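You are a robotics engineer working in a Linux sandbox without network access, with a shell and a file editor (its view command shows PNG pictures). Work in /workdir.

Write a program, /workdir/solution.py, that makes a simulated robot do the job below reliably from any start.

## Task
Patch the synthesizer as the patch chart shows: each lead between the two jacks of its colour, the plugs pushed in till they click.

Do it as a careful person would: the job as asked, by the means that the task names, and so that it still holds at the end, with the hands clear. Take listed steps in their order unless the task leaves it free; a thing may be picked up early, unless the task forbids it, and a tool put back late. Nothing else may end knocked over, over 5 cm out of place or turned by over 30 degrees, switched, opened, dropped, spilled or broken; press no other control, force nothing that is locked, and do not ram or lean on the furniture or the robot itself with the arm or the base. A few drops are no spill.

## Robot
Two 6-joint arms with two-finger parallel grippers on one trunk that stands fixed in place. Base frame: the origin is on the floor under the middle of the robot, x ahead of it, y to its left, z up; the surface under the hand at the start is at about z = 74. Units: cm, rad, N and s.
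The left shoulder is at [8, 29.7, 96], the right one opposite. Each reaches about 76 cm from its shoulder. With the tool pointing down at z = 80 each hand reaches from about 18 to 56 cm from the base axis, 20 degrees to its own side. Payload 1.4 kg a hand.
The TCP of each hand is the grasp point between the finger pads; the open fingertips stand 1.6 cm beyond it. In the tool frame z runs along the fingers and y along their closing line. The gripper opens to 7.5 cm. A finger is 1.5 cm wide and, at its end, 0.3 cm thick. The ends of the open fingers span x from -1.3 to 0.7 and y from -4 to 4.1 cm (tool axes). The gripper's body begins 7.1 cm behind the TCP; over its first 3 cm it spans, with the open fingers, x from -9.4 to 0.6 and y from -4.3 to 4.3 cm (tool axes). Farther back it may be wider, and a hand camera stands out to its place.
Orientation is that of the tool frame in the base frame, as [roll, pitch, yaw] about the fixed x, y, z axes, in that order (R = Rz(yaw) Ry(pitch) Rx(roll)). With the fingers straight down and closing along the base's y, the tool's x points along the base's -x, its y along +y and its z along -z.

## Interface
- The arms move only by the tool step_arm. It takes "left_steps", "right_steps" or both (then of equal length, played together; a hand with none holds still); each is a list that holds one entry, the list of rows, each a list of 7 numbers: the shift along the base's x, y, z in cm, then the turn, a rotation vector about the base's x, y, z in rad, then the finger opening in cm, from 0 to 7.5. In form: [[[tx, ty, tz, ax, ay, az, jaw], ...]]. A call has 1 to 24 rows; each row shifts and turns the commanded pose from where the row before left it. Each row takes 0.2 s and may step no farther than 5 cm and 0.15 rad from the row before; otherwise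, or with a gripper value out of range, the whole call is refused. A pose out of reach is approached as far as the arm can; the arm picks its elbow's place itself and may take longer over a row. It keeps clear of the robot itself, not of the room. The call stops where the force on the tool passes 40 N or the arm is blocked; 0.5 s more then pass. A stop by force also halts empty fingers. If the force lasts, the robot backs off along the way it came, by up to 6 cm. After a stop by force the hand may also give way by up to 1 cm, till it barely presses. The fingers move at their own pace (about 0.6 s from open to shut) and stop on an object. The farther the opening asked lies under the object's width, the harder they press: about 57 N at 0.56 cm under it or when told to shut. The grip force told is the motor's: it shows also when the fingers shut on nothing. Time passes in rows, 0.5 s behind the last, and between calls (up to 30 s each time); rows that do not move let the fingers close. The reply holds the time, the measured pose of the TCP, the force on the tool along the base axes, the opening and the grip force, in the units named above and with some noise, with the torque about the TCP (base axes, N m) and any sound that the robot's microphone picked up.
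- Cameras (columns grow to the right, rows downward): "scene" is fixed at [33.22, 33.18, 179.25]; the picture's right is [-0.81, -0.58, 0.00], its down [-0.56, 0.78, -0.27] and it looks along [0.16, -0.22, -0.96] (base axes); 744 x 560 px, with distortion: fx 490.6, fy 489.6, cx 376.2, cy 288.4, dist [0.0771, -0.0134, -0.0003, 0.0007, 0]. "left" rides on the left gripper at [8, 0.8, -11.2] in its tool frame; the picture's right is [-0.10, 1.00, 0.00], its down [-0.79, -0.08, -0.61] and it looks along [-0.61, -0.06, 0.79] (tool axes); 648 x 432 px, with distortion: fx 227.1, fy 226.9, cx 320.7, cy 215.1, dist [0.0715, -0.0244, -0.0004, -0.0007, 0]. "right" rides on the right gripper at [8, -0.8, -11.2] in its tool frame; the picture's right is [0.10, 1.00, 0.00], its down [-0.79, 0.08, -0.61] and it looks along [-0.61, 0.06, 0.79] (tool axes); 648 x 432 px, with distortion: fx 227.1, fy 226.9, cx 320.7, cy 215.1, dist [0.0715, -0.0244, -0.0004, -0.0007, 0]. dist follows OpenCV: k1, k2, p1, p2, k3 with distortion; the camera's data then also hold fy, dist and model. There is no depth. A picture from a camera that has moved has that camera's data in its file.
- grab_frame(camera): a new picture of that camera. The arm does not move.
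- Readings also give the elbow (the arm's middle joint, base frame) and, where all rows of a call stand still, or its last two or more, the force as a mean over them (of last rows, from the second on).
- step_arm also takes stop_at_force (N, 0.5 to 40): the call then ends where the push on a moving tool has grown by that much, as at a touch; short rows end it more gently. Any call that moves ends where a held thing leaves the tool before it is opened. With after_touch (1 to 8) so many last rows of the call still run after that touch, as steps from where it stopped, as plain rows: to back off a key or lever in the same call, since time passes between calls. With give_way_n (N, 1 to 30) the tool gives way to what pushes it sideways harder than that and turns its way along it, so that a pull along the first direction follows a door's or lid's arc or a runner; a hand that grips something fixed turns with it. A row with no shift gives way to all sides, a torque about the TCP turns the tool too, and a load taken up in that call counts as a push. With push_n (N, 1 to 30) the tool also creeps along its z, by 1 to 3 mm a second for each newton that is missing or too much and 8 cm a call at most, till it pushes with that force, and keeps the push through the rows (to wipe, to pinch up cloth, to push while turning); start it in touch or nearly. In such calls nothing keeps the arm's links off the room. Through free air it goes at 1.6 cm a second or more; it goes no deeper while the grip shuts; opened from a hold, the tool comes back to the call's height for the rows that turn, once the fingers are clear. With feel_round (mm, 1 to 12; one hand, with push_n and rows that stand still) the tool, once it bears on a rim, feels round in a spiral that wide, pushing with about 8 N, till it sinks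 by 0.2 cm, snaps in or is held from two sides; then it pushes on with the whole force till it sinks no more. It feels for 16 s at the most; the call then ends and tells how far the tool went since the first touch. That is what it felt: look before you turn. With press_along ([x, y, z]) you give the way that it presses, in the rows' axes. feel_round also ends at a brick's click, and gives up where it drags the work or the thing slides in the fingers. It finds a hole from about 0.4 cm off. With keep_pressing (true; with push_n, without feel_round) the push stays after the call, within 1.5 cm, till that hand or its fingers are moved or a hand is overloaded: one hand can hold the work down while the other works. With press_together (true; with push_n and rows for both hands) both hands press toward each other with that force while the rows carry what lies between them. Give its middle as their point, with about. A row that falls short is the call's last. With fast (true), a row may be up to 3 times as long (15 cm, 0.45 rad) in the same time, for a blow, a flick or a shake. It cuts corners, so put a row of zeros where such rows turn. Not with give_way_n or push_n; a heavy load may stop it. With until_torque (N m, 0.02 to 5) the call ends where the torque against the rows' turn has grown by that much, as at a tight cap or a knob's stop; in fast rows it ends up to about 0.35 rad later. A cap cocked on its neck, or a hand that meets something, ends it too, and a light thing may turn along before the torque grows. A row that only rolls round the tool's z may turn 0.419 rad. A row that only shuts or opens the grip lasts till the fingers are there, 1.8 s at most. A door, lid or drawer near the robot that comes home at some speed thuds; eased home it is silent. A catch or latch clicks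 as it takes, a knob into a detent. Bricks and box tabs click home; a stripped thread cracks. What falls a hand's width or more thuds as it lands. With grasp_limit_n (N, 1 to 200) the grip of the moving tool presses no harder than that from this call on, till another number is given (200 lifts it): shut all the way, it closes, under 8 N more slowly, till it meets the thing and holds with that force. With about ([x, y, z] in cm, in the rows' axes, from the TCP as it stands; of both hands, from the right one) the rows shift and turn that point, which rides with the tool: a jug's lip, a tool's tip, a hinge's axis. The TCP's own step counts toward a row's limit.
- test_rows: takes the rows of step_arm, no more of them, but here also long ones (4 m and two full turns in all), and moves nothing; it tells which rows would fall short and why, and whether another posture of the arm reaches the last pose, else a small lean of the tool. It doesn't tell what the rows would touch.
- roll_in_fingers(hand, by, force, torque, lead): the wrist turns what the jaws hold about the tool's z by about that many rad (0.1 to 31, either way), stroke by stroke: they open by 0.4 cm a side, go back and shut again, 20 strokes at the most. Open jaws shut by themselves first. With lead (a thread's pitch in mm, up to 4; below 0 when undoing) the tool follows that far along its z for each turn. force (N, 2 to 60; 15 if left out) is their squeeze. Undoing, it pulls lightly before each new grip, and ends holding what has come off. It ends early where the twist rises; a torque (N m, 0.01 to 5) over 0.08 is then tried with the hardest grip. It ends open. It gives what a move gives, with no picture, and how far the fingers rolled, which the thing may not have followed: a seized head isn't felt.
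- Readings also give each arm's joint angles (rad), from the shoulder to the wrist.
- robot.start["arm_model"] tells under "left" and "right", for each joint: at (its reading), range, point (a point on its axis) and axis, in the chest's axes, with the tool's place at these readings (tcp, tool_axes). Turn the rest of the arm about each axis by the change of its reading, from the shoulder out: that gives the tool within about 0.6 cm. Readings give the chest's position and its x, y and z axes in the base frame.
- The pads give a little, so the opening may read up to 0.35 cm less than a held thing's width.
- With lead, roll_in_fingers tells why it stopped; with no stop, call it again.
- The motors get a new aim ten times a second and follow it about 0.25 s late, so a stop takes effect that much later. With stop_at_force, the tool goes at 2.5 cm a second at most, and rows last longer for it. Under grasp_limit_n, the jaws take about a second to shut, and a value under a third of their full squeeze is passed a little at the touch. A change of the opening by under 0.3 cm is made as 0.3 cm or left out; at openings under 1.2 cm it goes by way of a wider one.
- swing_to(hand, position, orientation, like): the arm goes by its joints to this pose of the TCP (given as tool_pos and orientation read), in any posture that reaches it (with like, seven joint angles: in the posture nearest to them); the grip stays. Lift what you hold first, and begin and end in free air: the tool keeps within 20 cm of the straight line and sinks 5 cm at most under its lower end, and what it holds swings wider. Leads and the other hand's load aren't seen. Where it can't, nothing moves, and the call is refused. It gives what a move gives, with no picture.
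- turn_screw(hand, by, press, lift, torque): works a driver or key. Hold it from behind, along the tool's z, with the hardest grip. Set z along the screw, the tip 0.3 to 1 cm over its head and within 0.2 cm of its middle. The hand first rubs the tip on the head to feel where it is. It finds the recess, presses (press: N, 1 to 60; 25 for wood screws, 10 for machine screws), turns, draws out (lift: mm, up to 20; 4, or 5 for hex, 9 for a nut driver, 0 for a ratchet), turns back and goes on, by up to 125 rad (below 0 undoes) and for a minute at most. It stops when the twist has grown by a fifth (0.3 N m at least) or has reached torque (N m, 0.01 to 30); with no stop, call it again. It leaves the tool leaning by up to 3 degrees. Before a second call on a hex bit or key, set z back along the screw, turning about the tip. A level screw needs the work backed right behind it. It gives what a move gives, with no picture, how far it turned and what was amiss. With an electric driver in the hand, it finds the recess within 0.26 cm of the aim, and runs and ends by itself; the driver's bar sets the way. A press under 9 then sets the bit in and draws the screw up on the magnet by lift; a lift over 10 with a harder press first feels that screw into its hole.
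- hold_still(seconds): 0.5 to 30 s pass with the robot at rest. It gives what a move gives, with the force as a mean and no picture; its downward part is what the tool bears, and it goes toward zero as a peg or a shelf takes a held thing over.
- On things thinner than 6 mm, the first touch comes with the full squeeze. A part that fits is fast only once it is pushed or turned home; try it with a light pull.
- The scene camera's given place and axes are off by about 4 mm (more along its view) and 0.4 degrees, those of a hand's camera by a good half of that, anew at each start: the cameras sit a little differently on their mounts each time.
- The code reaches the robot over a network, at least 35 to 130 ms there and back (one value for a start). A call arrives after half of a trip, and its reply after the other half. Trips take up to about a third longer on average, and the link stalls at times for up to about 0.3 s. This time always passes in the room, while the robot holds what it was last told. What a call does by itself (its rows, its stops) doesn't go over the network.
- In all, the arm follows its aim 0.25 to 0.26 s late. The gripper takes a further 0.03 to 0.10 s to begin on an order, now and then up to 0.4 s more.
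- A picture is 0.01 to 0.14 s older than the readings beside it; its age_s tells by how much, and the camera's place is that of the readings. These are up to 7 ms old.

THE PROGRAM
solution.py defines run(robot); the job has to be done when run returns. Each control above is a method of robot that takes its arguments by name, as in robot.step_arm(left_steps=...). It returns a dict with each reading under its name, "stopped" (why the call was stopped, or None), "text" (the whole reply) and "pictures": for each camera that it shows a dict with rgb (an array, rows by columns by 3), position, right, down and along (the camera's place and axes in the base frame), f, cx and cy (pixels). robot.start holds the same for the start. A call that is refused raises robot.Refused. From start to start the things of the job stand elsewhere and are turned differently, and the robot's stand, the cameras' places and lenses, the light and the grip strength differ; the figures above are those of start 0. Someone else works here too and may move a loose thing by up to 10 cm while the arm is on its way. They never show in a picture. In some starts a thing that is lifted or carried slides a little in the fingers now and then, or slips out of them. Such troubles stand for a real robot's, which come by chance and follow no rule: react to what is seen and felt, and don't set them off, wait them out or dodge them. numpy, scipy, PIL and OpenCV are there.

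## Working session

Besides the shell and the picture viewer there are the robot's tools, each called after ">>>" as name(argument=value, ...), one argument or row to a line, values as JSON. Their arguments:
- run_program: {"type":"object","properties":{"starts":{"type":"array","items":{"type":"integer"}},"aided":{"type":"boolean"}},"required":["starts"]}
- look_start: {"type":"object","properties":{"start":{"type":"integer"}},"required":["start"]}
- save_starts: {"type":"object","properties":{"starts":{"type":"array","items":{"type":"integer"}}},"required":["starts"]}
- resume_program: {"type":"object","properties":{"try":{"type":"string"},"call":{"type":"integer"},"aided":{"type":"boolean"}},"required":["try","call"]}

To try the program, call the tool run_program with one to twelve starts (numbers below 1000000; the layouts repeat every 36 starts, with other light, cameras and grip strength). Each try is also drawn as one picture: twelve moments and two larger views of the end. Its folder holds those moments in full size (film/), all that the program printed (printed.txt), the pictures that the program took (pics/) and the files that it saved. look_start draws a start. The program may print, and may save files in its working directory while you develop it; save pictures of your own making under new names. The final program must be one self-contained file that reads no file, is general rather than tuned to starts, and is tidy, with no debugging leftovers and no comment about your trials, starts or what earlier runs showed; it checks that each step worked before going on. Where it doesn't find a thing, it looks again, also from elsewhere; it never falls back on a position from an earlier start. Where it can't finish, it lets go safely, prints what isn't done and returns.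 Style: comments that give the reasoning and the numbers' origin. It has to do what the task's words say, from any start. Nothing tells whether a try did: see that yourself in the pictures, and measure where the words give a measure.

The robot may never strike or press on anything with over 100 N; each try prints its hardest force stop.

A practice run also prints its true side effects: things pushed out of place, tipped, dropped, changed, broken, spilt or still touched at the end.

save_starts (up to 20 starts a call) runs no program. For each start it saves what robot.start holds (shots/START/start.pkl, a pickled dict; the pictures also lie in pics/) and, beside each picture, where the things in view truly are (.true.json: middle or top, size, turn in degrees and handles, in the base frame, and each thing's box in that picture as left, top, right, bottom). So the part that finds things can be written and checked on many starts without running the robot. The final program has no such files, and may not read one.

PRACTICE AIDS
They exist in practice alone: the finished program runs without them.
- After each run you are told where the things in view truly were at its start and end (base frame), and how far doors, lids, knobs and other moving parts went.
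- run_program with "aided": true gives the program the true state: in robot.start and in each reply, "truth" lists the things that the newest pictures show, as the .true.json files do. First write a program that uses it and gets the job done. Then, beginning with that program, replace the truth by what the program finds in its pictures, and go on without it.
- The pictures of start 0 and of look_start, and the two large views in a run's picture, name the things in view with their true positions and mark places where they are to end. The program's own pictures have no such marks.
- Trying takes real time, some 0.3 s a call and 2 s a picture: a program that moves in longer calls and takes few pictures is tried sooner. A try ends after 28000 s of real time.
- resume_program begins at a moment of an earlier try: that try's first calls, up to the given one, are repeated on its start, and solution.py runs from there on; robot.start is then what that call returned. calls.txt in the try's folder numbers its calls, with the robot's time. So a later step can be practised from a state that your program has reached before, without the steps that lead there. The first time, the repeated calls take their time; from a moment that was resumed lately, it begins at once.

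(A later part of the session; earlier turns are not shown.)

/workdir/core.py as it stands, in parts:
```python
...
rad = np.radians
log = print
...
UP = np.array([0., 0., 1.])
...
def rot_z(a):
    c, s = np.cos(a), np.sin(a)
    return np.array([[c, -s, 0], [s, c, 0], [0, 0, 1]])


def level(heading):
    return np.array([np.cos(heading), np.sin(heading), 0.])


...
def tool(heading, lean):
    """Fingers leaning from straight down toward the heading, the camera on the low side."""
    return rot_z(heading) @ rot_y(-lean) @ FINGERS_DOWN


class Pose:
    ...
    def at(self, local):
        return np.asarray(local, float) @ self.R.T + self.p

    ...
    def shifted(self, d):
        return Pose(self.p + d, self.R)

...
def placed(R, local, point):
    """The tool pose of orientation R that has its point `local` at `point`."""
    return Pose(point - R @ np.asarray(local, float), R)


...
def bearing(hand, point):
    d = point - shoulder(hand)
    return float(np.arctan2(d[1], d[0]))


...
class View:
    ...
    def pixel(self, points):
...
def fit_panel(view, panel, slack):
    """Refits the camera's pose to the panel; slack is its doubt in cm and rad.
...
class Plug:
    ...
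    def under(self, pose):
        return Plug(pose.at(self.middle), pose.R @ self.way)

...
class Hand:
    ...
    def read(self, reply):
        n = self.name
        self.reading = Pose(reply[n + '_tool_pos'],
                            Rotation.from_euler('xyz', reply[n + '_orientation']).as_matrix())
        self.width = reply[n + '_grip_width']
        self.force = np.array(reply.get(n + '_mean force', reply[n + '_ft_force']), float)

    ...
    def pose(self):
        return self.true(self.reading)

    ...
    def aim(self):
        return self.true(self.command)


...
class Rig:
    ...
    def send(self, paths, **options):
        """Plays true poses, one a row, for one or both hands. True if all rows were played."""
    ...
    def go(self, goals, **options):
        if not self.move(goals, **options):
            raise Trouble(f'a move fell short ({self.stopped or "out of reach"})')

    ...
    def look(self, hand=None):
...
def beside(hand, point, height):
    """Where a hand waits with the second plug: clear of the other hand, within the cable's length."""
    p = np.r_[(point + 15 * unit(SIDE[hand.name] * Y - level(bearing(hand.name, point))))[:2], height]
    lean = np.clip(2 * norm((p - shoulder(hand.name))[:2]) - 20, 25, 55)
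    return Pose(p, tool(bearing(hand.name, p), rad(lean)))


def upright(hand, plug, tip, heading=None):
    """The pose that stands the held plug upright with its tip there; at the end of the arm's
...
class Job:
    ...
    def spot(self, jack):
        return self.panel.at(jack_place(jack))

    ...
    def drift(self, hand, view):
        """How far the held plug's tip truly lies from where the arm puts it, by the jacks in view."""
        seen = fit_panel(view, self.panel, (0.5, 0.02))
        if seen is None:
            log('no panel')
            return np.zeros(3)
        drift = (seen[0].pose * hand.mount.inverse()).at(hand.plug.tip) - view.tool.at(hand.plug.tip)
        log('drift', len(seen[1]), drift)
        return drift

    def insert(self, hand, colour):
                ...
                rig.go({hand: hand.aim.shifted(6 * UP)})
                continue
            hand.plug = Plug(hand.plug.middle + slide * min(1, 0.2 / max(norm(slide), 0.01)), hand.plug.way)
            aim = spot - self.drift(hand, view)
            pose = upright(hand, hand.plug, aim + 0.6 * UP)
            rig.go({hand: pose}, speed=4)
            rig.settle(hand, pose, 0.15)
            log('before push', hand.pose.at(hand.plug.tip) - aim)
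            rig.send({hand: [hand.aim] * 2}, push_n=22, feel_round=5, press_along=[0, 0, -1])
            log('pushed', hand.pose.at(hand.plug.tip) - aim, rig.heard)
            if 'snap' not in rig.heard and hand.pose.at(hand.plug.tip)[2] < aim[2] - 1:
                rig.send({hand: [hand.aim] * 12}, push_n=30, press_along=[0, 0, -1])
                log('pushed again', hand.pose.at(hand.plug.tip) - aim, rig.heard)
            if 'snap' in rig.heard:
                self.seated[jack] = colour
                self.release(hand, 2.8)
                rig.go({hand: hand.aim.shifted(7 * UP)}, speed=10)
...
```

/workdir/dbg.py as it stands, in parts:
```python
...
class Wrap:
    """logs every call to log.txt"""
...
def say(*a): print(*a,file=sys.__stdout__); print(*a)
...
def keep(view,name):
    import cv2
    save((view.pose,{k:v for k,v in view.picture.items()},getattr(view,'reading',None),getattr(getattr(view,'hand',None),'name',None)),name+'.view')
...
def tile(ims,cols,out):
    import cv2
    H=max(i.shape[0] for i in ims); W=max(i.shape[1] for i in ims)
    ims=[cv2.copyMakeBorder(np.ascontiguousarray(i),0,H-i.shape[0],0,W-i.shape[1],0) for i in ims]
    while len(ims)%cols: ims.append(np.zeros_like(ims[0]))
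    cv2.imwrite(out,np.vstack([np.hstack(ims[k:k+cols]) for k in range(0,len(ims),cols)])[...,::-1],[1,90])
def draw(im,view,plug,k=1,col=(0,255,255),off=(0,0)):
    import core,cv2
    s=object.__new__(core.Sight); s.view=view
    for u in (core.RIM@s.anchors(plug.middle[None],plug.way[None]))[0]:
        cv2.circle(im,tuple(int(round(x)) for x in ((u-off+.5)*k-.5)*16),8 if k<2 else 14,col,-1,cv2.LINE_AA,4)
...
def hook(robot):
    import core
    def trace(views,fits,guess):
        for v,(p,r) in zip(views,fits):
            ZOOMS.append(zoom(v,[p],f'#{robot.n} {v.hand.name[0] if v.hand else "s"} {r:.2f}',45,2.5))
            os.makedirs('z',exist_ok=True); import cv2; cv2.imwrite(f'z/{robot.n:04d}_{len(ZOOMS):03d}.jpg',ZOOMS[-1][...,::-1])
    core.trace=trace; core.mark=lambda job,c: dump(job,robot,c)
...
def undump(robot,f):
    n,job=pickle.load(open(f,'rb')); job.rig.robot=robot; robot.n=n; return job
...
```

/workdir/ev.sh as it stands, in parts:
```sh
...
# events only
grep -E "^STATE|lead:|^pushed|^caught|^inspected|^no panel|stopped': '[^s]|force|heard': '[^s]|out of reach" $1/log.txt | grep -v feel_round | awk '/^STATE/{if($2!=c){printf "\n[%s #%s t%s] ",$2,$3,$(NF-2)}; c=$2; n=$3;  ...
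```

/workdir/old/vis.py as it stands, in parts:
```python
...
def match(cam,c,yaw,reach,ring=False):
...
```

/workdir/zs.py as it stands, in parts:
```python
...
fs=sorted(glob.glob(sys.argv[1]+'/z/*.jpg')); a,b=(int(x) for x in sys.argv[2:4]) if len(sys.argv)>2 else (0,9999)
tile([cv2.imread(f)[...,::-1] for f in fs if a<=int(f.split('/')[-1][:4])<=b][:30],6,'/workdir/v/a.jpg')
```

```bash
cd /workdir && cat > ins.py <<'E'
import re,sys,pickle,glob,numpy as np
from dbg import *
from core import *
V=lambda s: np.array([float(x) for x in s.replace(',',' ').split()])
for d in sys.argv[1:]:
    L=open(d+'/log.txt').read().split('\n'); tp=0; cnt=0
    for i,l in enumerate(L):
        if l.startswith('STATE'): c=l.split()[1]; cnt=0
        if l.startswith('slide'): sl=l[5:]
        if l.startswith(('drift','no panel')): dr=l[5:]
        m=re.match(r'  #(\d+) ([\d.]+) (\w):\[([^]]*)\] F\[([^]]*)\]',l)
        if m:
            if 'feel_round' in l:
                h='left' if m.group(3)=='l' else 'right'; R=rot_z(bearing(h,V(m.group(4)))); cnt+=1
                bp=V(re.search(r'\[(.*)\]',L[i-1]).group(1)); p=V(re.search(r'\[(.*)\]',L[i+1]).group(1))
                if cnt<3 or 'snap' in L[i+1]: print(d[-2:],c[:3],m.group(1),h[0],'%4.1fs'%(float(m.group(2))-tp),'bef',bp@R,'end',p@R,'SNAP' if 'snap' in L[i+1] else '    ','sl',sl,'dr',dr)
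            tp=float(m.group(2))
E
python3 ins.py runs/022_start{0,2,3,4,6,7} | sed 's/  */ /g'
```

```text
t0 gre 58 r 5.2s bef [0.01 0.13 0.52] end [ 0.15 -0.04 -3.01] SNAP sl 1.14 [-0.13 0.07 -0.09] dr 8 [ 0.1 -0.1 -0. ]
t0 gre 79 r 4.5s bef [ 0.03 -0.01 0.51] end [-0.02 0.01 -3.12] SNAP sl 0.97 [0.16 0.11 0.1 ] dr 11 [ 0.01 -0.01 0.04]
t0 ora 136 l 17.6s bef [ 0.05 -0.07 0.4 ] end [ 0.16 -0.54 -0.15] sl 1.03 [0.07 0.05 0.05] dr 10 [-0.08 0.06 -0.1 ]
t0 ora 150 l 11.5s bef [-0.09 -0.06 0.38] end [-0.27 0.08 -2.69] sl 1.06 [0.14 0.06 0.1 ] dr 10 [ 0.11 0.17 -0.11]
t0 ora 169 l 19.2s bef [ 0.07 -0.06 0.64] end [ 0.07 -0.5 -2.23] sl 0.99 [0.02 0.04 0.02] dr 14 [-0.05 -0.06 0.01]
t0 ora 183 l 6.5s bef [-0.07 -0.06 0.63] end [-0.25 -0.11 -2.89] SNAP sl 1.0 [0.37 0.09 0.26] dr 13 [-0.01 0.01 -0.01]
t2 pin 48 r 17.4s bef [0.08 0. 0.63] end [ 0.08 0.44 -0.04] sl 1.1 [-0.1 0.01 -0.07] dr 8 [-0.08 0.03 0. ]
t2 pin 62 r 6.5s bef [-0.03 -0.02 0.48] end [ 0.06 0.1 -3.16] SNAP sl 1.11 [-0.04 0.08 -0.03] dr 9 [-0.04 0. -0.04]
t2 pin 79 r 17.4s bef [0.01 0. 0.46] end [-0.11 0.12 -0.05] sl 1.09 [-0.05 -0.02 -0.03] dr 9 [ 0. -0. -0.03]
t2 pin 93 r 4.2s bef [-0.05 -0.02 0.51] end [ 0.09 -0.06 -2.01] sl 1.03 [-0.06 0.03 -0.04] dr 10 [ 0.06 -0.07 0.04]
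t2 yel 150 l 17.6s bef [-0.02 -0.04 0.52] end [ 0.01 -0.47 -0.01] sl 1.04 [ 0.04 -0.08 0.02] dr 8 [-0.08 -0.09 0.06]
t2 yel 164 l 16.3s bef [-0.08 -0.04 0.63] end [-0.06 0. -3.11] SNAP sl 1.04 [ 0.13 -0.14 0.08] dr 8 [-0.06 -0. 0.08]
t2 yel 183 l 5.7s bef [-0.03 0.05 0.5 ] end [-0.14 -0.19 -2.8 ] SNAP sl 1.0 [-0.1 -0.16 -0.08] dr 12 [-0.04 -0.11 0.18]
t2 pur 239 l 17.6s bef [ 0.11 -0. 0.52] end [ 0.2 -0.45 -0.14] sl 1.12 [ 0.15 -0.13 0.1 ] dr 7 [-0.17 -0.03 -0.05]
t2 pur 253 l 15.6s bef [ 0.05 -0.04 0.59] end [-0.04 0.02 -3.2 ] SNAP sl 1.05 [ 0.05 -0.15 0.02] dr 7 [ 0.01 0.04 -0.15]
t2 pur 271 l 6.7s bef [ 0.04 -0. 0.51] end [ 0.1 -0.14 -3.07] SNAP sl 0.97 [-0.07 -0.14 -0.06] dr 11 [-0.03 -0.08 0.04]
t2 blu 328 l 17.4s bef [-0. 0.01 0.57] end [-0.03 -0.35 0.06] sl 1.03 [ 0.14 -0.18 0.08] dr 6 [-0.13 0.02 0.06]
t2 blu 342 l 17.6s bef [ 0.01 -0.09 0.6 ] end [ 0.03 0. -0.1 ] sl 1.09 [ 0.04 -0.14 0.02] dr 6 [-0.07 0.08 -0.02]
t2 blu 392 l 17.4s bef [0.03 0.06 0.51] end [-0. 0.08 -0.13] sl 1.03 [ 0.01 -0.01 0.01] dr 6 [-0.12 0.12 0.1 ]
t2 blu 405 l 17.6s bef [0.01 0.03 0.58] end [-0. 0.13 -0.18] sl 1.06 [ 0.1 -0.16 0.06] dr 6 [-0.05 0.11 -0.03]
t2 blu 454 l 17.7s bef [0.06 0.02 0.54] end [ 0.11 0.29 -0.15] sl 1.04 [0.02 0.02 0.01] dr 6 [-0.06 0.14 -0.01]
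t2 blu 467 l 17.6s bef [ 0.02 -0.01 0.6 ] end [ 0.09 -0.05 -0.22] sl 1.01 [ 0.14 -0.1 0.09] dr 6 [ 0. 0.16 -0.05]
t2 blu 515 l 17.6s bef [-0. 0.04 0.55] end [ 0.11 0.2 -0.22] sl 1.02 [-0.01 0.01 -0. ] dr 6 [-0.04 0.15 -0.03]
t2 blu 528 l 8.9s bef [ 0.06 -0.03 0.63] end [-0.1 -0.25 -1.99] sl 1.02 [-0. -0.16 -0.01] dr 6 [-0.05 0.12 -0.06]
t2 blu 546 l 4.2s bef [-0.08 -0.04 0.68] end [-0.15 -0.2 -3. ] SNAP sl 1.11 [-0. -0.13 -0.01] dr 9 [-0.08 -0.12 0.11]
t2 red 601 r 17.6s bef [0.03 0.03 0.5 ] end [ 0.08 0.3 -0.27] sl 1.05 [0.17 0.06 0.11] dr nel
t2 red 615 r 14.5s bef [0.08 0.02 0.54] end [ 0.09 0.13 -1.14] sl 1.06 [-0.1 0.07 -0.07] dr nel
t2 red 633 r 5.6s bef [-0.08 0.03 0.64] end [-0.25 -0.13 -2.87] SNAP sl 1.12 [-0.03 0.01 -0.02] dr 4 [ 0.1 -0.09 -0.07]
t3 gre 58 r 17.8s bef [ 0.13 -0.01 0.7 ] end [ 0.27 0.37 -0.4 ] sl 1.17 [-0.18 0.12 -0.14] dr 10 [-0.09 -0.11 -0.23]
t3 gre 72 r 17.7s bef [-0.02 0.02 0.55] end [ 0.08 0.4 -0.29] sl 1.15 [-0.08 0.1 -0.07] dr 11 [-0.17 -0.01 -0.16]
t3 gre 86 r 4.3s bef [-0.11 0.03 0.42] end [ 0.01 -0.03 -3.14] SNAP sl 1.11 [-0.21 0.11 -0.16] dr 11 [-0.05 -0.12 -0.18]
t3 gre 105 r 4.6s bef [-0.02 -0.05 0.55] end [-0.08 0.13 -3.08] SNAP sl 0.98 [-0.05 0.07 -0.04] dr 12 [-0.15 0.08 -0.04]
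t3 ora 162 l 5.3s bef [-0.03 -0.12 0.54] end [ 0.19 -0.11 -3.06] SNAP sl 1.08 [-0.06 -0.08 -0.05] dr 8 [-0.02 -0.02 -0.16]
t3 ora 181 l 4.7s bef [-0.07 -0.02 0.5 ] end [ 0.11 -0.14 -3.1 ] SNAP sl 1.06 [-0.07 -0.04 -0.05] dr 10 [-0.09 -0.1 -0.03]
t3 red 256 l 4.8s bef [-0.14 -0.1 0.54] end [-0.02 0.05 -3.17] SNAP sl 1.16 [ 0. -0.03 0. ] dr 9 [ 0.04 -0.03 0.07]
t3 red 273 l 17.6s bef [-0.03 -0.1 0.5 ] end [ 0.17 -0.36 -0.05] sl 1.07 [ 0. -0.06 -0. ] dr 5 [0.09 0.04 0.09]
t3 red 287 l 7.3s bef [-0.08 -0.07 0.57] end [ 0.03 -0.04 -2.93] sl 1.11 [ 0.08 -0.06 0.05] dr 4 [0.13 0.02 0.04]
t4 gre 52 r 17.4s bef [0.14 0.05 0.61] end [ 0.24 0.41 -0.07] sl 1.07 [-0.04 0.01 -0.02] dr 9 [-0.15 -0.05 -0.14]
t4 gre 66 r 18.0s bef [-0.01 0.14 0.46] end [ 0.19 -0.16 -3.01] SNAP sl 1.13 [0.04 0.03 0.03] dr 11 [-0.03 -0.14 -0.22]
t6 gre 50 r 17.6s bef [ 0.07 -0.02 0.55] end [ 0.22 0.15 -0.26] sl 1.11 [ 0.07 -0.02 0.05] dr 8 [-0.09 -0.07 -0.08]
t6 gre 64 r 17.6s bef [0.12 0.03 0.56] end [ 0.18 0.43 -0.22] sl 1.11 [-0.25 -0.04 -0.16] dr 8 [-0.07 -0.13 -0.09]
t6 gre 118 r 17.5s bef [0.09 0.11 0.45] end [ 0.2 0.5 -0.13] sl 1.13 [-0.08 -0.02 -0.06] dr 8 [-0.23 0.02 -0.12]
t6 gre 132 r 17.5s bef [0.02 0.15 0.46] end [ 0.07 0.44 -0.2 ] sl 1.13 [-0.16 -0.05 -0.1 ] dr 8 [-0.09 -0.07 -0.12]
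t6 gre 186 r 17.2s bef [0.06 0.06 0.38] end [-0.01 0.46 0. ] sl 1.09 [-0.16 -0.01 -0.11] dr 8 [-0.21 -0.02 -0.1 ]
t6 gre 200 r 17.6s bef [0. 0.11 0.47] end [ 0.05 0.3 -0.25] sl 1.15 [-0.28 -0.05 -0.18] dr 8 [-0.05 -0.13 -0.13]
t6 gre 252 r 17.3s bef [0.05 0.02 0.62] end [ 0.03 0.33 -0.04] sl 1.14 [-0.09 -0.01 -0.06] dr 8 [-0.25 -0.03 -0.13]
t6 gre 266 r 17.4s bef [-0.01 0.06 0.45] end [ 0.07 0.28 -0.09] sl 1.1 [-0.08 -0.05 -0.05] dr 8 [-0.08 -0.16 -0.13]
t6 gre 316 r 17.6s bef [-0. 0.06 0.54] end [ 0.21 0.41 -0.1 ] sl 1.1 [-0.09 -0.01 -0.06] dr 8 [-0.27 -0.02 -0.1 ]
t6 gre 328 r 17.6s bef [ 0.04 -0.1 0.67] end [ 0.02 0.15 -0.09] sl 1.11 [-0.14 -0.05 -0.09] dr 8 [-0.16 -0.11 -0.14]
t7 pin 51 r 5.4s bef [0.07 0.11 0.7 ] end [ 0.14 0. -3.27] SNAP sl 1.14 [0.03 0.05 0.02] dr 8 [-0.12 -0.01 -0.01]
t7 pin 69 r 5.2s bef [0.04 0.05 0.54] end [ 0.02 0.16 -3.18] SNAP sl 1.09 [-0.05 0.04 -0.04] dr 9 [-0.15 0.13 0.04]
t7 yel 160 l 10.7s bef [ 0.04 -0.04 0.54] end [-0.19 -0.24 -2.94] SNAP sl 0.97 [0.04 0.14 0.04] dr 10 [-0.21 -0.21 -0.03]
t7 yel 177 l 4.3s bef [-0. -0.01 0.53] end [ 0.05 -0.05 -3.1 ] SNAP sl 0.88 [-0.02 0.14 -0.01] dr 15 [ 0.06 -0.18 0.2 ]
t7 pur 232 l 15.0s bef [ 0.09 -0.01 0.48] end [-0.15 -0.24 -3. ] SNAP sl 1.08 [-0.01 0.15 0. ] dr 7 [-0.33 -0.11 -0.07]
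t7 pur 258 l 10.4s bef [-0. -0.04 0.47] end [ 0.31 -0.07 -2.87] sl 0.99 [0.1 0.05 0.08] dr 12 [-0.07 -0.06 0.06]
t7 pur 273 l 11.3s bef [0.04 0.01 0.53] end [ 0.34 -0.04 -2.59] sl 0.93 [0.09 0.02 0.06] dr 10 [ 0.01 -0.08 0.07]
t7 pur 317 l 5.2s bef [0. 0.03 0.47] end [ 0.31 -0.12 -2.47] sl 1.01 [-0.03 -0.03 -0.03] dr 10 [ 0.19 -0.25 0.05]
t7 pur 332 l 9.3s bef [-0.06 0.05 0.47] end [ 0.27 -0.03 -2.78] sl 0.97 [0.04 0.05 0.03] dr 10 [ 0.23 -0.27 0.03]
t7 pur 391 l 18.3s bef [0. 0.01 0.46] end [ 0.46 -0.09 -2.92] sl 0.98 [-0.06 -0.01 -0.04] dr 11 [ 0.5 -0.67 0.06]
t7 pur 406 l 11.0s bef [0.01 0.03 0.48] end [ 0.27 -0.1 -2.97] sl 0.96 [0.12 0.03 0.09] dr 10 [ 0.45 -0.61 0.08]
t7 pur 465 l 4.5s bef [ 0.06 -0.02 0.62] end [ 0.22 -0.03 -2.83] sl 0.94 [0.02 0.03 0.02] dr 9 [ 0.65 -0.79 0.11]
t7 pur 480 l 5.0s bef [ 0.04 -0.02 0.55] end [ 0.17 -0.1 -2.06] sl 0.96 [0.13 0.05 0.1 ] dr 9 [ 0.59 -0.83 0.1 ]
t7 pur 539 l 4.5s bef [-0.01 0. 0.49] end [ 0.25 -0.07 -2.78] sl 0.95 [-0.05 0.01 -0.04] dr 9 [ 0.73 -0.88 0.11]
t7 pur 554 l 4.6s bef [ 0.07 -0.05 0.67] end [ 0.29 -0.24 -1.78] sl 0.96 [0.25 0.06 0.19] dr 8 [ 0.75 -1.02 -0. ]
```

```bash
cd /workdir && cat > solution.py <<'E'
import sys; sys.path.insert(0,'/workdir')
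from dbg import *
from core import *
import cv2
IM=[]
def shot(job,hand,cam,jack,text):
    rig=job.rig; v=rig.look(cam); s=fit_panel(v,job.panel,(0.5,0.02)); spot=job.spot(jack)
    c=np.clip(v.pixel(spot+0.8*UP),35,np.array(v.rgb.shape[1::-1])-35).astype(int)-35; k=4
    im=cv2.resize(v.rgb[c[1]:c[1]+70,c[0]:c[0]+70],None,fx=k,fy=k,interpolation=cv2.INTER_CUBIC)
    draw(im,v,hand.plug.under(hand.pose),k,(0,255,255),c)
    if s:
        for u in s[0].pixel(np.array([spot+0.95*level(a) for a in np.arange(0,6.2,0.4)]+[spot])): cv2.circle(im,tuple(int(round(x)) for x in ((u-c+.5)*k-.5)*16),14,(255,255,0),-1,cv2.LINE_AA,4)
    e=hand.pose.at(hand.plug.tip)-spot+(job.drift(hand,v) if cam is hand else 0)
    say(text,cam.name,e@rot_z(bearing(hand.name,spot)),hand.force)
    cv2.putText(im,text,(3,12),0,0.45,(255,255,0),1); IM.append(im); tile(IM,5,'/workdir/v/a.jpg'); keep(v,f'v{len(IM)}'); return e
def run(robot):
    robot=Wrap(robot); hook(robot); job=undump(robot,'/workdir/runs/022_start6/st/42.pkl'); rig=job.rig
    hand,helper=rig.hands['right'],rig.hands['left']; jack=(0,2); spot=job.spot(jack); heading=bearing(hand.name,spot)
    say(hand.plug.tip,hand.plug.way)
    rig.go({hand: Pose(spot + 45 * UP - 4 * level(heading), tool(heading, rad(80))), helper: beside(helper, spot, 113)})
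    rig.go({hand: placed(tool(heading, rad(50)), hand.plug.tip, spot + 17 * UP), helper: beside(helper, spot, 103)})
    rig.go({hand: upright(hand, hand.plug, spot + 9 * UP), helper: beside(helper, spot, 95)})
    rig.go({hand: upright(hand, hand.plug, spot + 2.5 * UP)}, speed=10)
    e=shot(job,hand,hand,jack,'2.5')
    for i in range(3):
        rig.go({hand:hand.aim.shifted(0.5*UP-e)},speed=4); e=shot(job,hand,hand,jack,'hover')
    shot(job,hand,helper,jack,'side')
    rig.send({hand:[hand.aim]*6},push_n=5,press_along=[0,0,-1]); shot(job,hand,hand,jack,'touch'); shot(job,hand,helper,jack,'side')
    rig.send({hand:[hand.aim]*2},push_n=22,feel_round=8,press_along=[0,0,-1]); say(rig.heard,rig.stopped); shot(job,hand,hand,jack,'felt'); shot(job,hand,helper,jack,'side')
E
```

```text
(no output)
```

>>> resume_program(
  try="022_start6",
  call=42,
)

```text
start 6: the program ran to its end; ended at 88 s after 18 calls; force stops 0; side effects: patch green plug b is still touched; patch green plug a is still touched; patch green lead is still touched; picture: runs/023_start6/film.png
truly, at the start (base frame, cm): red patch lead middle [49.0, -34.6, 74.3]; red plug middle [46.6, -25.2, 74.7], turned -16.0 degrees; red plug middle [50.8, -24.8, 74.7], turned -14.0 degrees; yellow patch lead middle [39.7, 35.4, 74.3]; yellow plug middle [38.5, 25.3, 74.7], turned -23.0 degrees; yellow plug middle [42.7, 25.7, 74.7], turned -67.0 degrees; green patch lead middle [56.2, -33.1, 74.3]; green plug middle [55.5, -23.0, 74.7], turned -35.0 degrees; green plug middle [59.7, -23.5, 74.7], turned -79.0 degrees; blue patch lead middle [31.2, 34.5, 74.3]; blue plug middle [29.5, 24.5, 74.7], turned -77.0 degrees; blue plug middle [33.7, 24.6, 74.7], turned -20.0 degrees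; pink patch lead middle [39.1, -36.1, 74.3]; pink plug middle [36.5, -26.6, 74.7], turned -22.0 degrees; pink plug middle [40.6, -26.7, 74.7], turned -140.0 degrees; purple patch lead middle [49.2, 32.0, 74.3]
truly, at the end (base frame, cm): red patch lead middle [49.0, -34.6, 74.3]; red plug middle [46.6, -25.2, 74.7], turned -16.0 degrees; red plug middle [50.8, -24.8, 74.7], turned -14.0 degrees; yellow patch lead middle [39.7, 35.4, 74.3]; yellow plug middle [38.5, 25.3, 74.7], turned -23.0 degrees; yellow plug middle [42.7, 25.7, 74.7], turned -67.0 degrees; green patch lead middle [38.2, 14.6, 89.1]; green plug middle [35.1, 22.1, 95.7], turned -152.0 degrees; green plug middle [39.9, 10.4, 79.8], turned 34.0 degrees; blue patch lead middle [31.2, 34.5, 74.3]; blue plug middle [29.5, 24.5, 74.7], turned -77.0 degrees; blue plug middle [33.7, 24.6, 74.7], turned -20.0 degrees; pink patch lead middle [39.1, -36.1, 74.3]; pink plug middle [36.5, -26.6, 74.7], turned -22.0 degrees; pink plug middle [40.6, -26.7, 74.7], turned -140.0 degrees; purple patch lead middle [49.2, 32.0, 74.3]
[ 1.75 -0.    4.9 ] [ 0.42 -0.    0.91]
2.5 right [-0.13 -0.03  2.67] [0.  0.2 0.4]
hover right [-0.04 -0.05  0.45] [-4.3 -5.  -0.9]
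hover right [-0.04 -0.05  0.46] [-2.2 -2.1  1.2]
hover right [ 0.13 -0.05  0.48] [-3.6 -3.   0. ]
side left [0.26 0.01 0.6 ] [-3.6 -3.   0. ]
touch right [ 0.07 -0.02 -0.02] [-1.54 -1.58  5.05]
side left [ 0.21  0.03 -0.09] [-1.54 -1.58  5.05]
snap stopped in row 2 (right hand): it sank and bears again, or is held from two sides; the commanded pose is now the measured one
felt right [-0.02  0.08 -2.96] [-1.31 -1.26  9.9 ]
side left [ 0.05  0.06 -2.92] [-1.31 -1.26  9.9 ]
```

View /workdir/v/a.jpg

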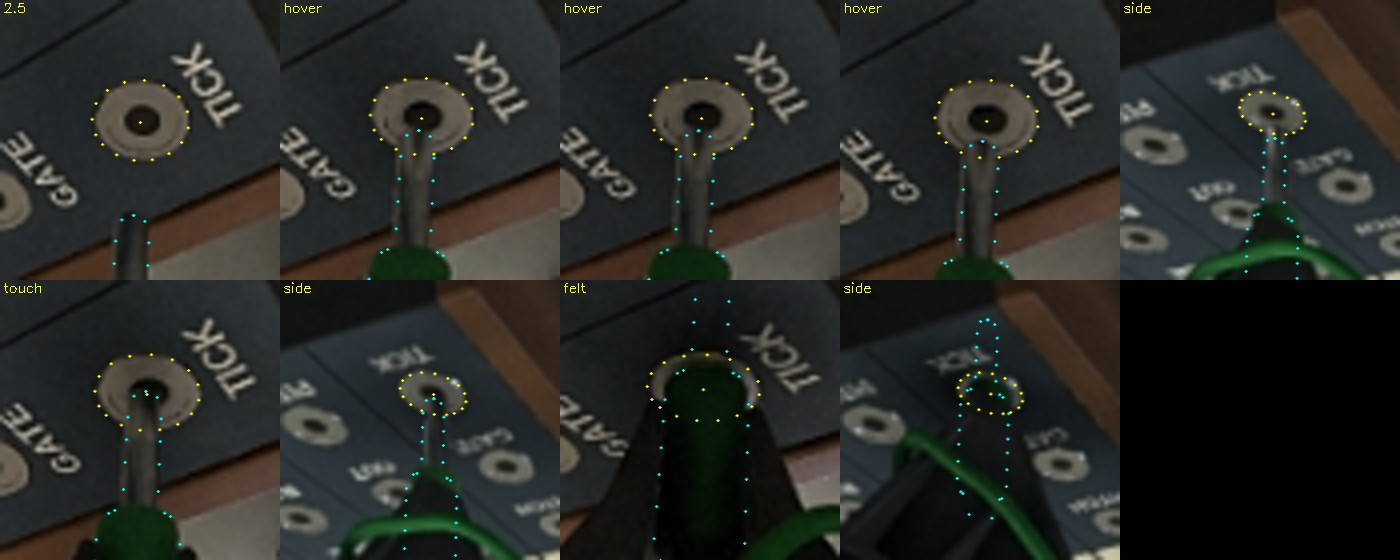

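```bash
cd /workdir; ls; wc -l src/*.py; cat build.sh; cat src/a_geom.py src/e_rig.py
```

```text
__pycache__
build.sh
cal0.pkl
cal1.pkl
cal10.pkl
cal11.pkl
cal17.pkl
cal2.pkl
cal21.pkl
cal3.pkl
cal30.pkl
cal34.pkl
cal4.pkl
cal5.pkl
cal6.pkl
cal7.pkl
cal8.pkl
cal9.pkl
core.py
crop.py
data
dbg.py
dry.py
ev.sh
ins.py
lg.sh
old
pics
runs
sheet.py
shots
show.py
solution.py
src
start0
synths.pkl
t10.py
t11.py
t12.py
t13.py
t14.py
t15.py
t3.py
t6.py
t7.py
t8.py
t9.py
v
x1.py
zs.py
  193 src/a_geom.py
  155 src/b_panel.py
  158 src/c_plug.py
   80 src/d_chart.py
   75 src/d_table.py
  160 src/e_rig.py
  118 src/f_calib.py
  147 src/g_plan.py
  386 src/h_job.py
 1472 total
#!/bin/bash
cd /workdir; cat src/[a-z]_*.py > core.py; python3 -m py_compile core.py
import time

import numpy as np
import cv2
from scipy.optimize import least_squares
from scipy.spatial.transform import Rotation

cv2.setNumThreads(1)
rad = np.radians
log = print
trace = mark = lambda *a: None

# ---------------------------------------------------------------- geometry

UP = np.array([0., 0., 1.])
SIDE = {'left': 1, 'right': -1}
OTHER = {'left': 'right', 'right': 'left'}
TABLE = 74.0
FINGERS_DOWN = np.diag([-1., 1., -1.])


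def unit(v):
    v = np.asarray(v, float)
    return v / np.maximum(np.linalg.norm(v, axis=-1, keepdims=True), 1e-9)


def norm(v):
    return float(np.linalg.norm(v))


def turn(v):
    return cv2.Rodrigues(np.asarray(v, float))[0]


def turn_vector(R):
    return Rotation.from_matrix(R).as_rotvec()


def rot_x(a):
    c, s = np.cos(a), np.sin(a)
    return np.array([[1, 0, 0], [0, c, -s], [0, s, c]])


def rot_y(a):
    c, s = np.cos(a), np.sin(a)
    return np.array([[c, 0, s], [0, 1, 0], [-s, 0, c]])


def rot_z(a):
    c, s = np.cos(a), np.sin(a)
    return np.array([[c, -s, 0], [s, c, 0], [0, 0, 1]])


def level(heading):
    return np.array([np.cos(heading), np.sin(heading), 0.])


def angle(a, b):
    return float(np.arccos(np.clip(unit(a) @ unit(b), -1, 1)))


def tool(heading, lean):
    """Fingers leaning from straight down toward the heading, the camera on the low side."""
    return rot_z(heading) @ rot_y(-lean) @ FINGERS_DOWN


class Pose:
    def __init__(self, p, R):
        self.p, self.R = np.asarray(p, float), R

    def __mul__(self, other):
        return Pose(self.at(other.p), self.R @ other.R)

    def inverse(self):
        return Pose(-self.R.T @ self.p, self.R.T)

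    def at(self, local):
        return np.asarray(local, float) @ self.R.T + self.p

    def local(self, point):
        return (np.asarray(point, float) - self.p) @ self.R

    def shifted(self, d):
        return Pose(self.p + d, self.R)

    def nudged(self, x):
        return Pose(self.p + x[:3], turn(x[3:]) @ self.R)

    def to(self, other):
        return np.r_[other.p - self.p, turn_vector(other.R @ self.R.T)]


def placed(R, local, point):
    """The tool pose of orientation R that has its point `local` at `point`."""
    return Pose(point - R @ np.asarray(local, float), R)


# ---------------------------------------------------------------- the arms
# Link lengths and joint ranges are those of robot.start["arm_model"].

LIMITS = np.array([[-2.58, 3.02], [-1.53, 2.05], [0.45, 3.05],
                   [-1.535, 1.535], [0.04, 3.10], [-2.059, 2.059]])
WRIST_TO_TCP = np.array([4.4, 0., 16.63])


def shoulder(hand):
    return np.array([6., 30. * SIDE[hand], 96.])


def bearing(hand, point):
    d = point - shoulder(hand)
    return float(np.arctan2(d[1], d[0]))


def forward(hand, q):
    """The tool's pose and the points shoulder, elbow, end of forearm, wrist."""
    s = SIDE[hand]
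    R = rot_z(-s * q[0])
    top = shoulder(hand) + R @ [2, 0, 0]
    R = R @ rot_y(q[1])
    elbow = top + R @ [0, 0, 26.4]
    R = R @ rot_y(q[2] - np.pi / 2)
    fore = elbow + R @ [24.5, 0, 6]
    R = R @ rot_y(q[3] - np.pi / 2)
    wrist = fore + R @ [0, 0, -7.4]
    R = R @ rot_x(s * (q[4] - np.pi / 2)) @ FINGERS_DOWN @ rot_z(-s * q[5])
    return Pose(wrist + R @ WRIST_TO_TCP, R), np.array([top, elbow, fore, wrist])


def joints(hand, pose):
    """Elbow-up joint angles; out of reach, the elbow comes out beyond its limit."""
    s = SIDE[hand]
    w = pose.p - pose.R @ WRIST_TO_TCP - shoulder(hand)
    swing = np.arctan2(w[1], w[0])
    R = rot_z(-swing) @ pose.R
    side = np.arcsin(np.clip(R[1, 2], -1, 1))
    pitch = np.arctan2(-R[0, 2], -R[2, 2])
    M = (rot_y(pitch) @ rot_x(side) @ FINGERS_DOWN).T @ R
    u, v = np.hypot(w[0], w[1]) - 2 + 7.4 * np.sin(pitch), w[2] + 7.4 * np.cos(pitch)
    upper, fore = 26.4, np.hypot(24.5, 6)
    bend = np.arccos(np.clip((u * u + v * v - upper ** 2 - fore ** 2) / (2 * upper * fore), -1, 1))
    q2 = np.arctan2(u, v) - np.arctan2(fore * np.sin(bend), upper + fore * np.cos(bend))
    q3 = bend + np.arctan2(6, 24.5)
    return np.array([-s * swing, q2, q3, pitch - q2 - q3 + np.pi, np.pi / 2 + s * side,
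                     -s * np.arctan2(M[1, 0], M[0, 0])])


def leeway(q):
    return float(np.minimum(q - LIMITS[:, 0], LIMITS[:, 1] - q).min())


# ---------------------------------------------------------------- pictures

class View:
    """A picture with its camera's model and pose (x right, y down, z along)."""

    def __init__(self, picture, pose=None):
        self.picture = picture
        self.rgb = picture['rgb']
        self.hand = None
        axes = np.array([picture['right'], picture['down'], picture['along']], float).T
        self.pose = pose or Pose(picture['position'], Rotation.from_matrix(axes).as_matrix())
        self.f = np.array([picture['f'], picture.get('fy', picture['f'])])
        self.c = np.array([picture['cx'], picture['cy']])
        self.dist = np.array(picture.get('dist', np.zeros(5)), float)

    def moved(self, pose):
        view = object.__new__(View)
        view.__dict__.update(self.__dict__, pose=pose)
        return view

    def pixel(self, points):
        d = self.pose.local(points)
        z = np.maximum(d[..., 2], 1e-3)
        x, y = d[..., 0] / z, d[..., 1] / z
        k1, k2, p1, p2, k3 = self.dist
        r = np.minimum(x * x + y * y, 3.)    # the lens model holds only inside the picture
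        g = 1 + r * (k1 + r * (k2 + r * k3))
        return np.stack([x * g + 2 * p1 * x * y + p2 * (r + 2 * x * x),
                         y * g + p1 * (r + 2 * y * y) + 2 * p2 * x * y], -1) * self.f + self.c

    def inside(self, uv, border=2):
        h, w = self.rgb.shape[:2]
        return ((uv[..., 0] >= border) & (uv[..., 0] < w - border)
                & (uv[..., 1] >= border) & (uv[..., 1] < h - border))

    def plan(self, frame, corner, size, scale, image=None):
        """The plane z = 0 of a frame as a map: x up, y to the left, from its top left corner."""
        rows, cols = np.mgrid[:int(round(size[0] * scale)), :int(round(size[1] * scale))]
        local = np.stack([corner[0] - (rows + .5) / scale, corner[1] - (cols + .5) / scale,
                          np.zeros(rows.shape)], -1)
        uv = np.clip(self.pixel(frame.at(local)), -9, 9999).astype(np.float32)
        return cv2.remap(self.rgb if image is None else image, uv[..., 0], uv[..., 1], cv2.INTER_LINEAR)


# ---------------------------------------------------------------- the robot

class Trouble(Exception):
    """A step did not work; the caller sorts things out and tries again."""


class Hand:
    def __init__(self, name, start):
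        self.name = name
        self.offsets = np.zeros(6)    # true joint angles minus those read
        self.read(start)
        self.command = self.reading
        self.jaw = 7.5
        self.given_mount = self.reading.inverse() * View(start['pictures'][name]).pose
        self.mount = self.given_mount
        self.plug = None              # the held plug, in the tool frame
        self.hold = None              # how it is held: 'across', 'pin' or 'barrel'

    def read(self, reply):
        n = self.name
        self.reading = Pose(reply[n + '_tool_pos'],
                            Rotation.from_euler('xyz', reply[n + '_orientation']).as_matrix())
        self.width = reply[n + '_grip_width']
        self.force = np.array(reply.get(n + '_mean force', reply[n + '_ft_force']), float)

    def true(self, reading):
        return forward(self.name, joints(self.name, reading) + self.offsets)[0]

    def angles(self, pose, within_limits=False):
        q = joints(self.name, pose) - self.offsets
        return np.clip(q, LIMITS[:, 0] + 0.01, LIMITS[:, 1] - 0.01) if within_limits else q

    def leeway(self, pose):
        return leeway(self.angles(pose))

    @property
    def pose(self):
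        return self.true(self.reading)

    @property
    def aim(self):
        return self.true(self.command)


def pace(rows, gently):
    """Each row's share of a way, less at the start and the stop."""
    t = (np.arange(rows) + .5) / rows
    speed = np.sin(np.pi * t) ** 2 if gently else np.minimum(1, 4.5 * np.minimum(t, 1 - t))
    return speed / speed.sum()


class Rig:
    """Moves the hands by their true poses and takes pictures with their true camera poses."""

    def __init__(self, robot):
        self.robot = robot
        self.hands = {name: Hand(name, robot.start) for name in SIDE}
        self.scene_pose = View(robot.start['pictures']['scene']).pose
        self.grey = dict.fromkeys(robot.start['pictures'], (0., 0.1))    # each camera's white balance
        self.heard = ''

    def note(self, reply):
        for hand in self.hands.values():
            hand.read(reply)
        self.heard = str(reply.get('heard', ''))
        self.short = any('out of reach' in key for key in reply)
        self.stopped = reply['stopped']
        return reply

    def send(self, paths, **options):
        """Plays true poses, one a row, for one or both hands. True if all rows were played."""
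        count = len(next(iter(paths.values())))
        for first in range(0, count, 24):
            steps = {}
            for hand, path in paths.items():
                rows = []
                for pose in path[first:first + 24]:
                    command = forward(hand.name, hand.angles(pose, True))[0]
                    step = hand.command.to(command)
                    step *= min(1, 4.95 / max(norm(step[:3]), 1e-9), 0.148 / max(norm(step[3:]), 1e-9))
                    hand.command = hand.command.nudged(step)
                    rows.append([*map(float, step), float(hand.jaw)])
                steps[hand.name + '_steps'] = [rows]
            self.note(self.robot.step_arm(**steps, **options))
            cut = bool(self.stopped or self.short)
            for hand in paths:
                if cut or 'push_n' in options or norm(hand.command.p - hand.reading.p) > 1.5:
                    hand.command = hand.reading
            if cut:
                return False
        return True

    def move(self, goals, speed=20., straight=True, gently=False, bows=None, **options):
        """Goes to the goals {hand: pose} at a mean speed in cm/s, on straight lines or by the joints,
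        bowed aside by bows {hand: shift}. Gently, each call starts and stops smoothly and lasts
        three swings of a hanging plug."""
        ways = {hand: self.way(hand, hand.aim, goal, straight, (bows or {}).get(hand, np.zeros(3)))
                for hand, goal in goals.items()}
        peak, rows = 2. if gently else 1.3, 1
        for way in ways.values():
            poses = [way(t) for t in np.linspace(0, 1, 9)]
            steps = np.array([a.to(b) for a, b in zip(poses, poses[1:])])
            length, swing = 8 * np.linalg.norm(steps.reshape(-1, 2, 3), axis=2).max(0)
            rows = max(rows, int(np.ceil(max(length / (0.2 * speed), peak * length / 4.8, peak * swing / 0.14))))
        calls = -(-rows // 24)
        rows = max(-(-rows // calls), 18 if gently else 1)
        shares = np.cumsum(pace(rows, gently))
        return all(self.send({hand: [way((k + t) / calls) for t in shares] for hand, way in ways.items()},
                             **options) for k in range(calls))

    def go(self, goals, **options):
        if not self.move(goals, **options):
            raise Trouble(f'a move fell short ({self.stopped or "out of reach"})')

    @staticmethod
    def way(hand, start, goal, straight, bow):
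        """The pose at each share of the way: on a line where the arm can follow it, else by the joints."""
        if hand.leeway(goal) < 0.01:
            raise Trouble(f'the {hand.name} hand cannot reach {np.round(goal.p)}')
        step = start.to(goal)
        a, b = joints(hand.name, start), joints(hand.name, goal)

        def line(t):
            return start.nudged(step * t).shifted(4 * t * (1 - t) * bow)

        def arc(t):
            pose = forward(hand.name, a + (b - a) * t)[0].shifted(4 * t * (1 - t) * bow)
            return forward(hand.name, hand.angles(pose, True) + hand.offsets)[0]

        if straight and all(hand.leeway(line(t)) > 0.01 for t in np.linspace(0.1, 0.9, 9)):
            return line
        return arc

    def settle(self, hand, goal, within=0.12, tries=2):
        """Friction leaves the hand short of its aim: aims beyond by what is missing."""
        for _ in range(tries):
            error = hand.pose.to(goal)
            if norm(error[:3]) < within:
                break
            self.send({hand: [hand.aim.nudged(0.8 * error)]})

    def grip(self, hand, jaw, **options):
        hand.jaw = jaw
        self.send({hand: [hand.aim] * 2}, **options)

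    def wait(self, seconds):
        self.note(self.robot.hold_still(seconds=float(np.clip(seconds, 0.5, 30))))

    def look(self, hand=None):
        name = hand.name if hand else 'scene'
        view = View(self.robot.grab_frame(camera=name)['pictures'][name])
        view.grey = self.grey[name]
        if hand is None:
            return view.moved(self.scene_pose)
        view.hand, view.jaw = hand, hand.width
        view.reading = view.pose * hand.given_mount.inverse()
        view.tool = hand.true(view.reading)
        return view.moved(view.tool * hand.mount)
```

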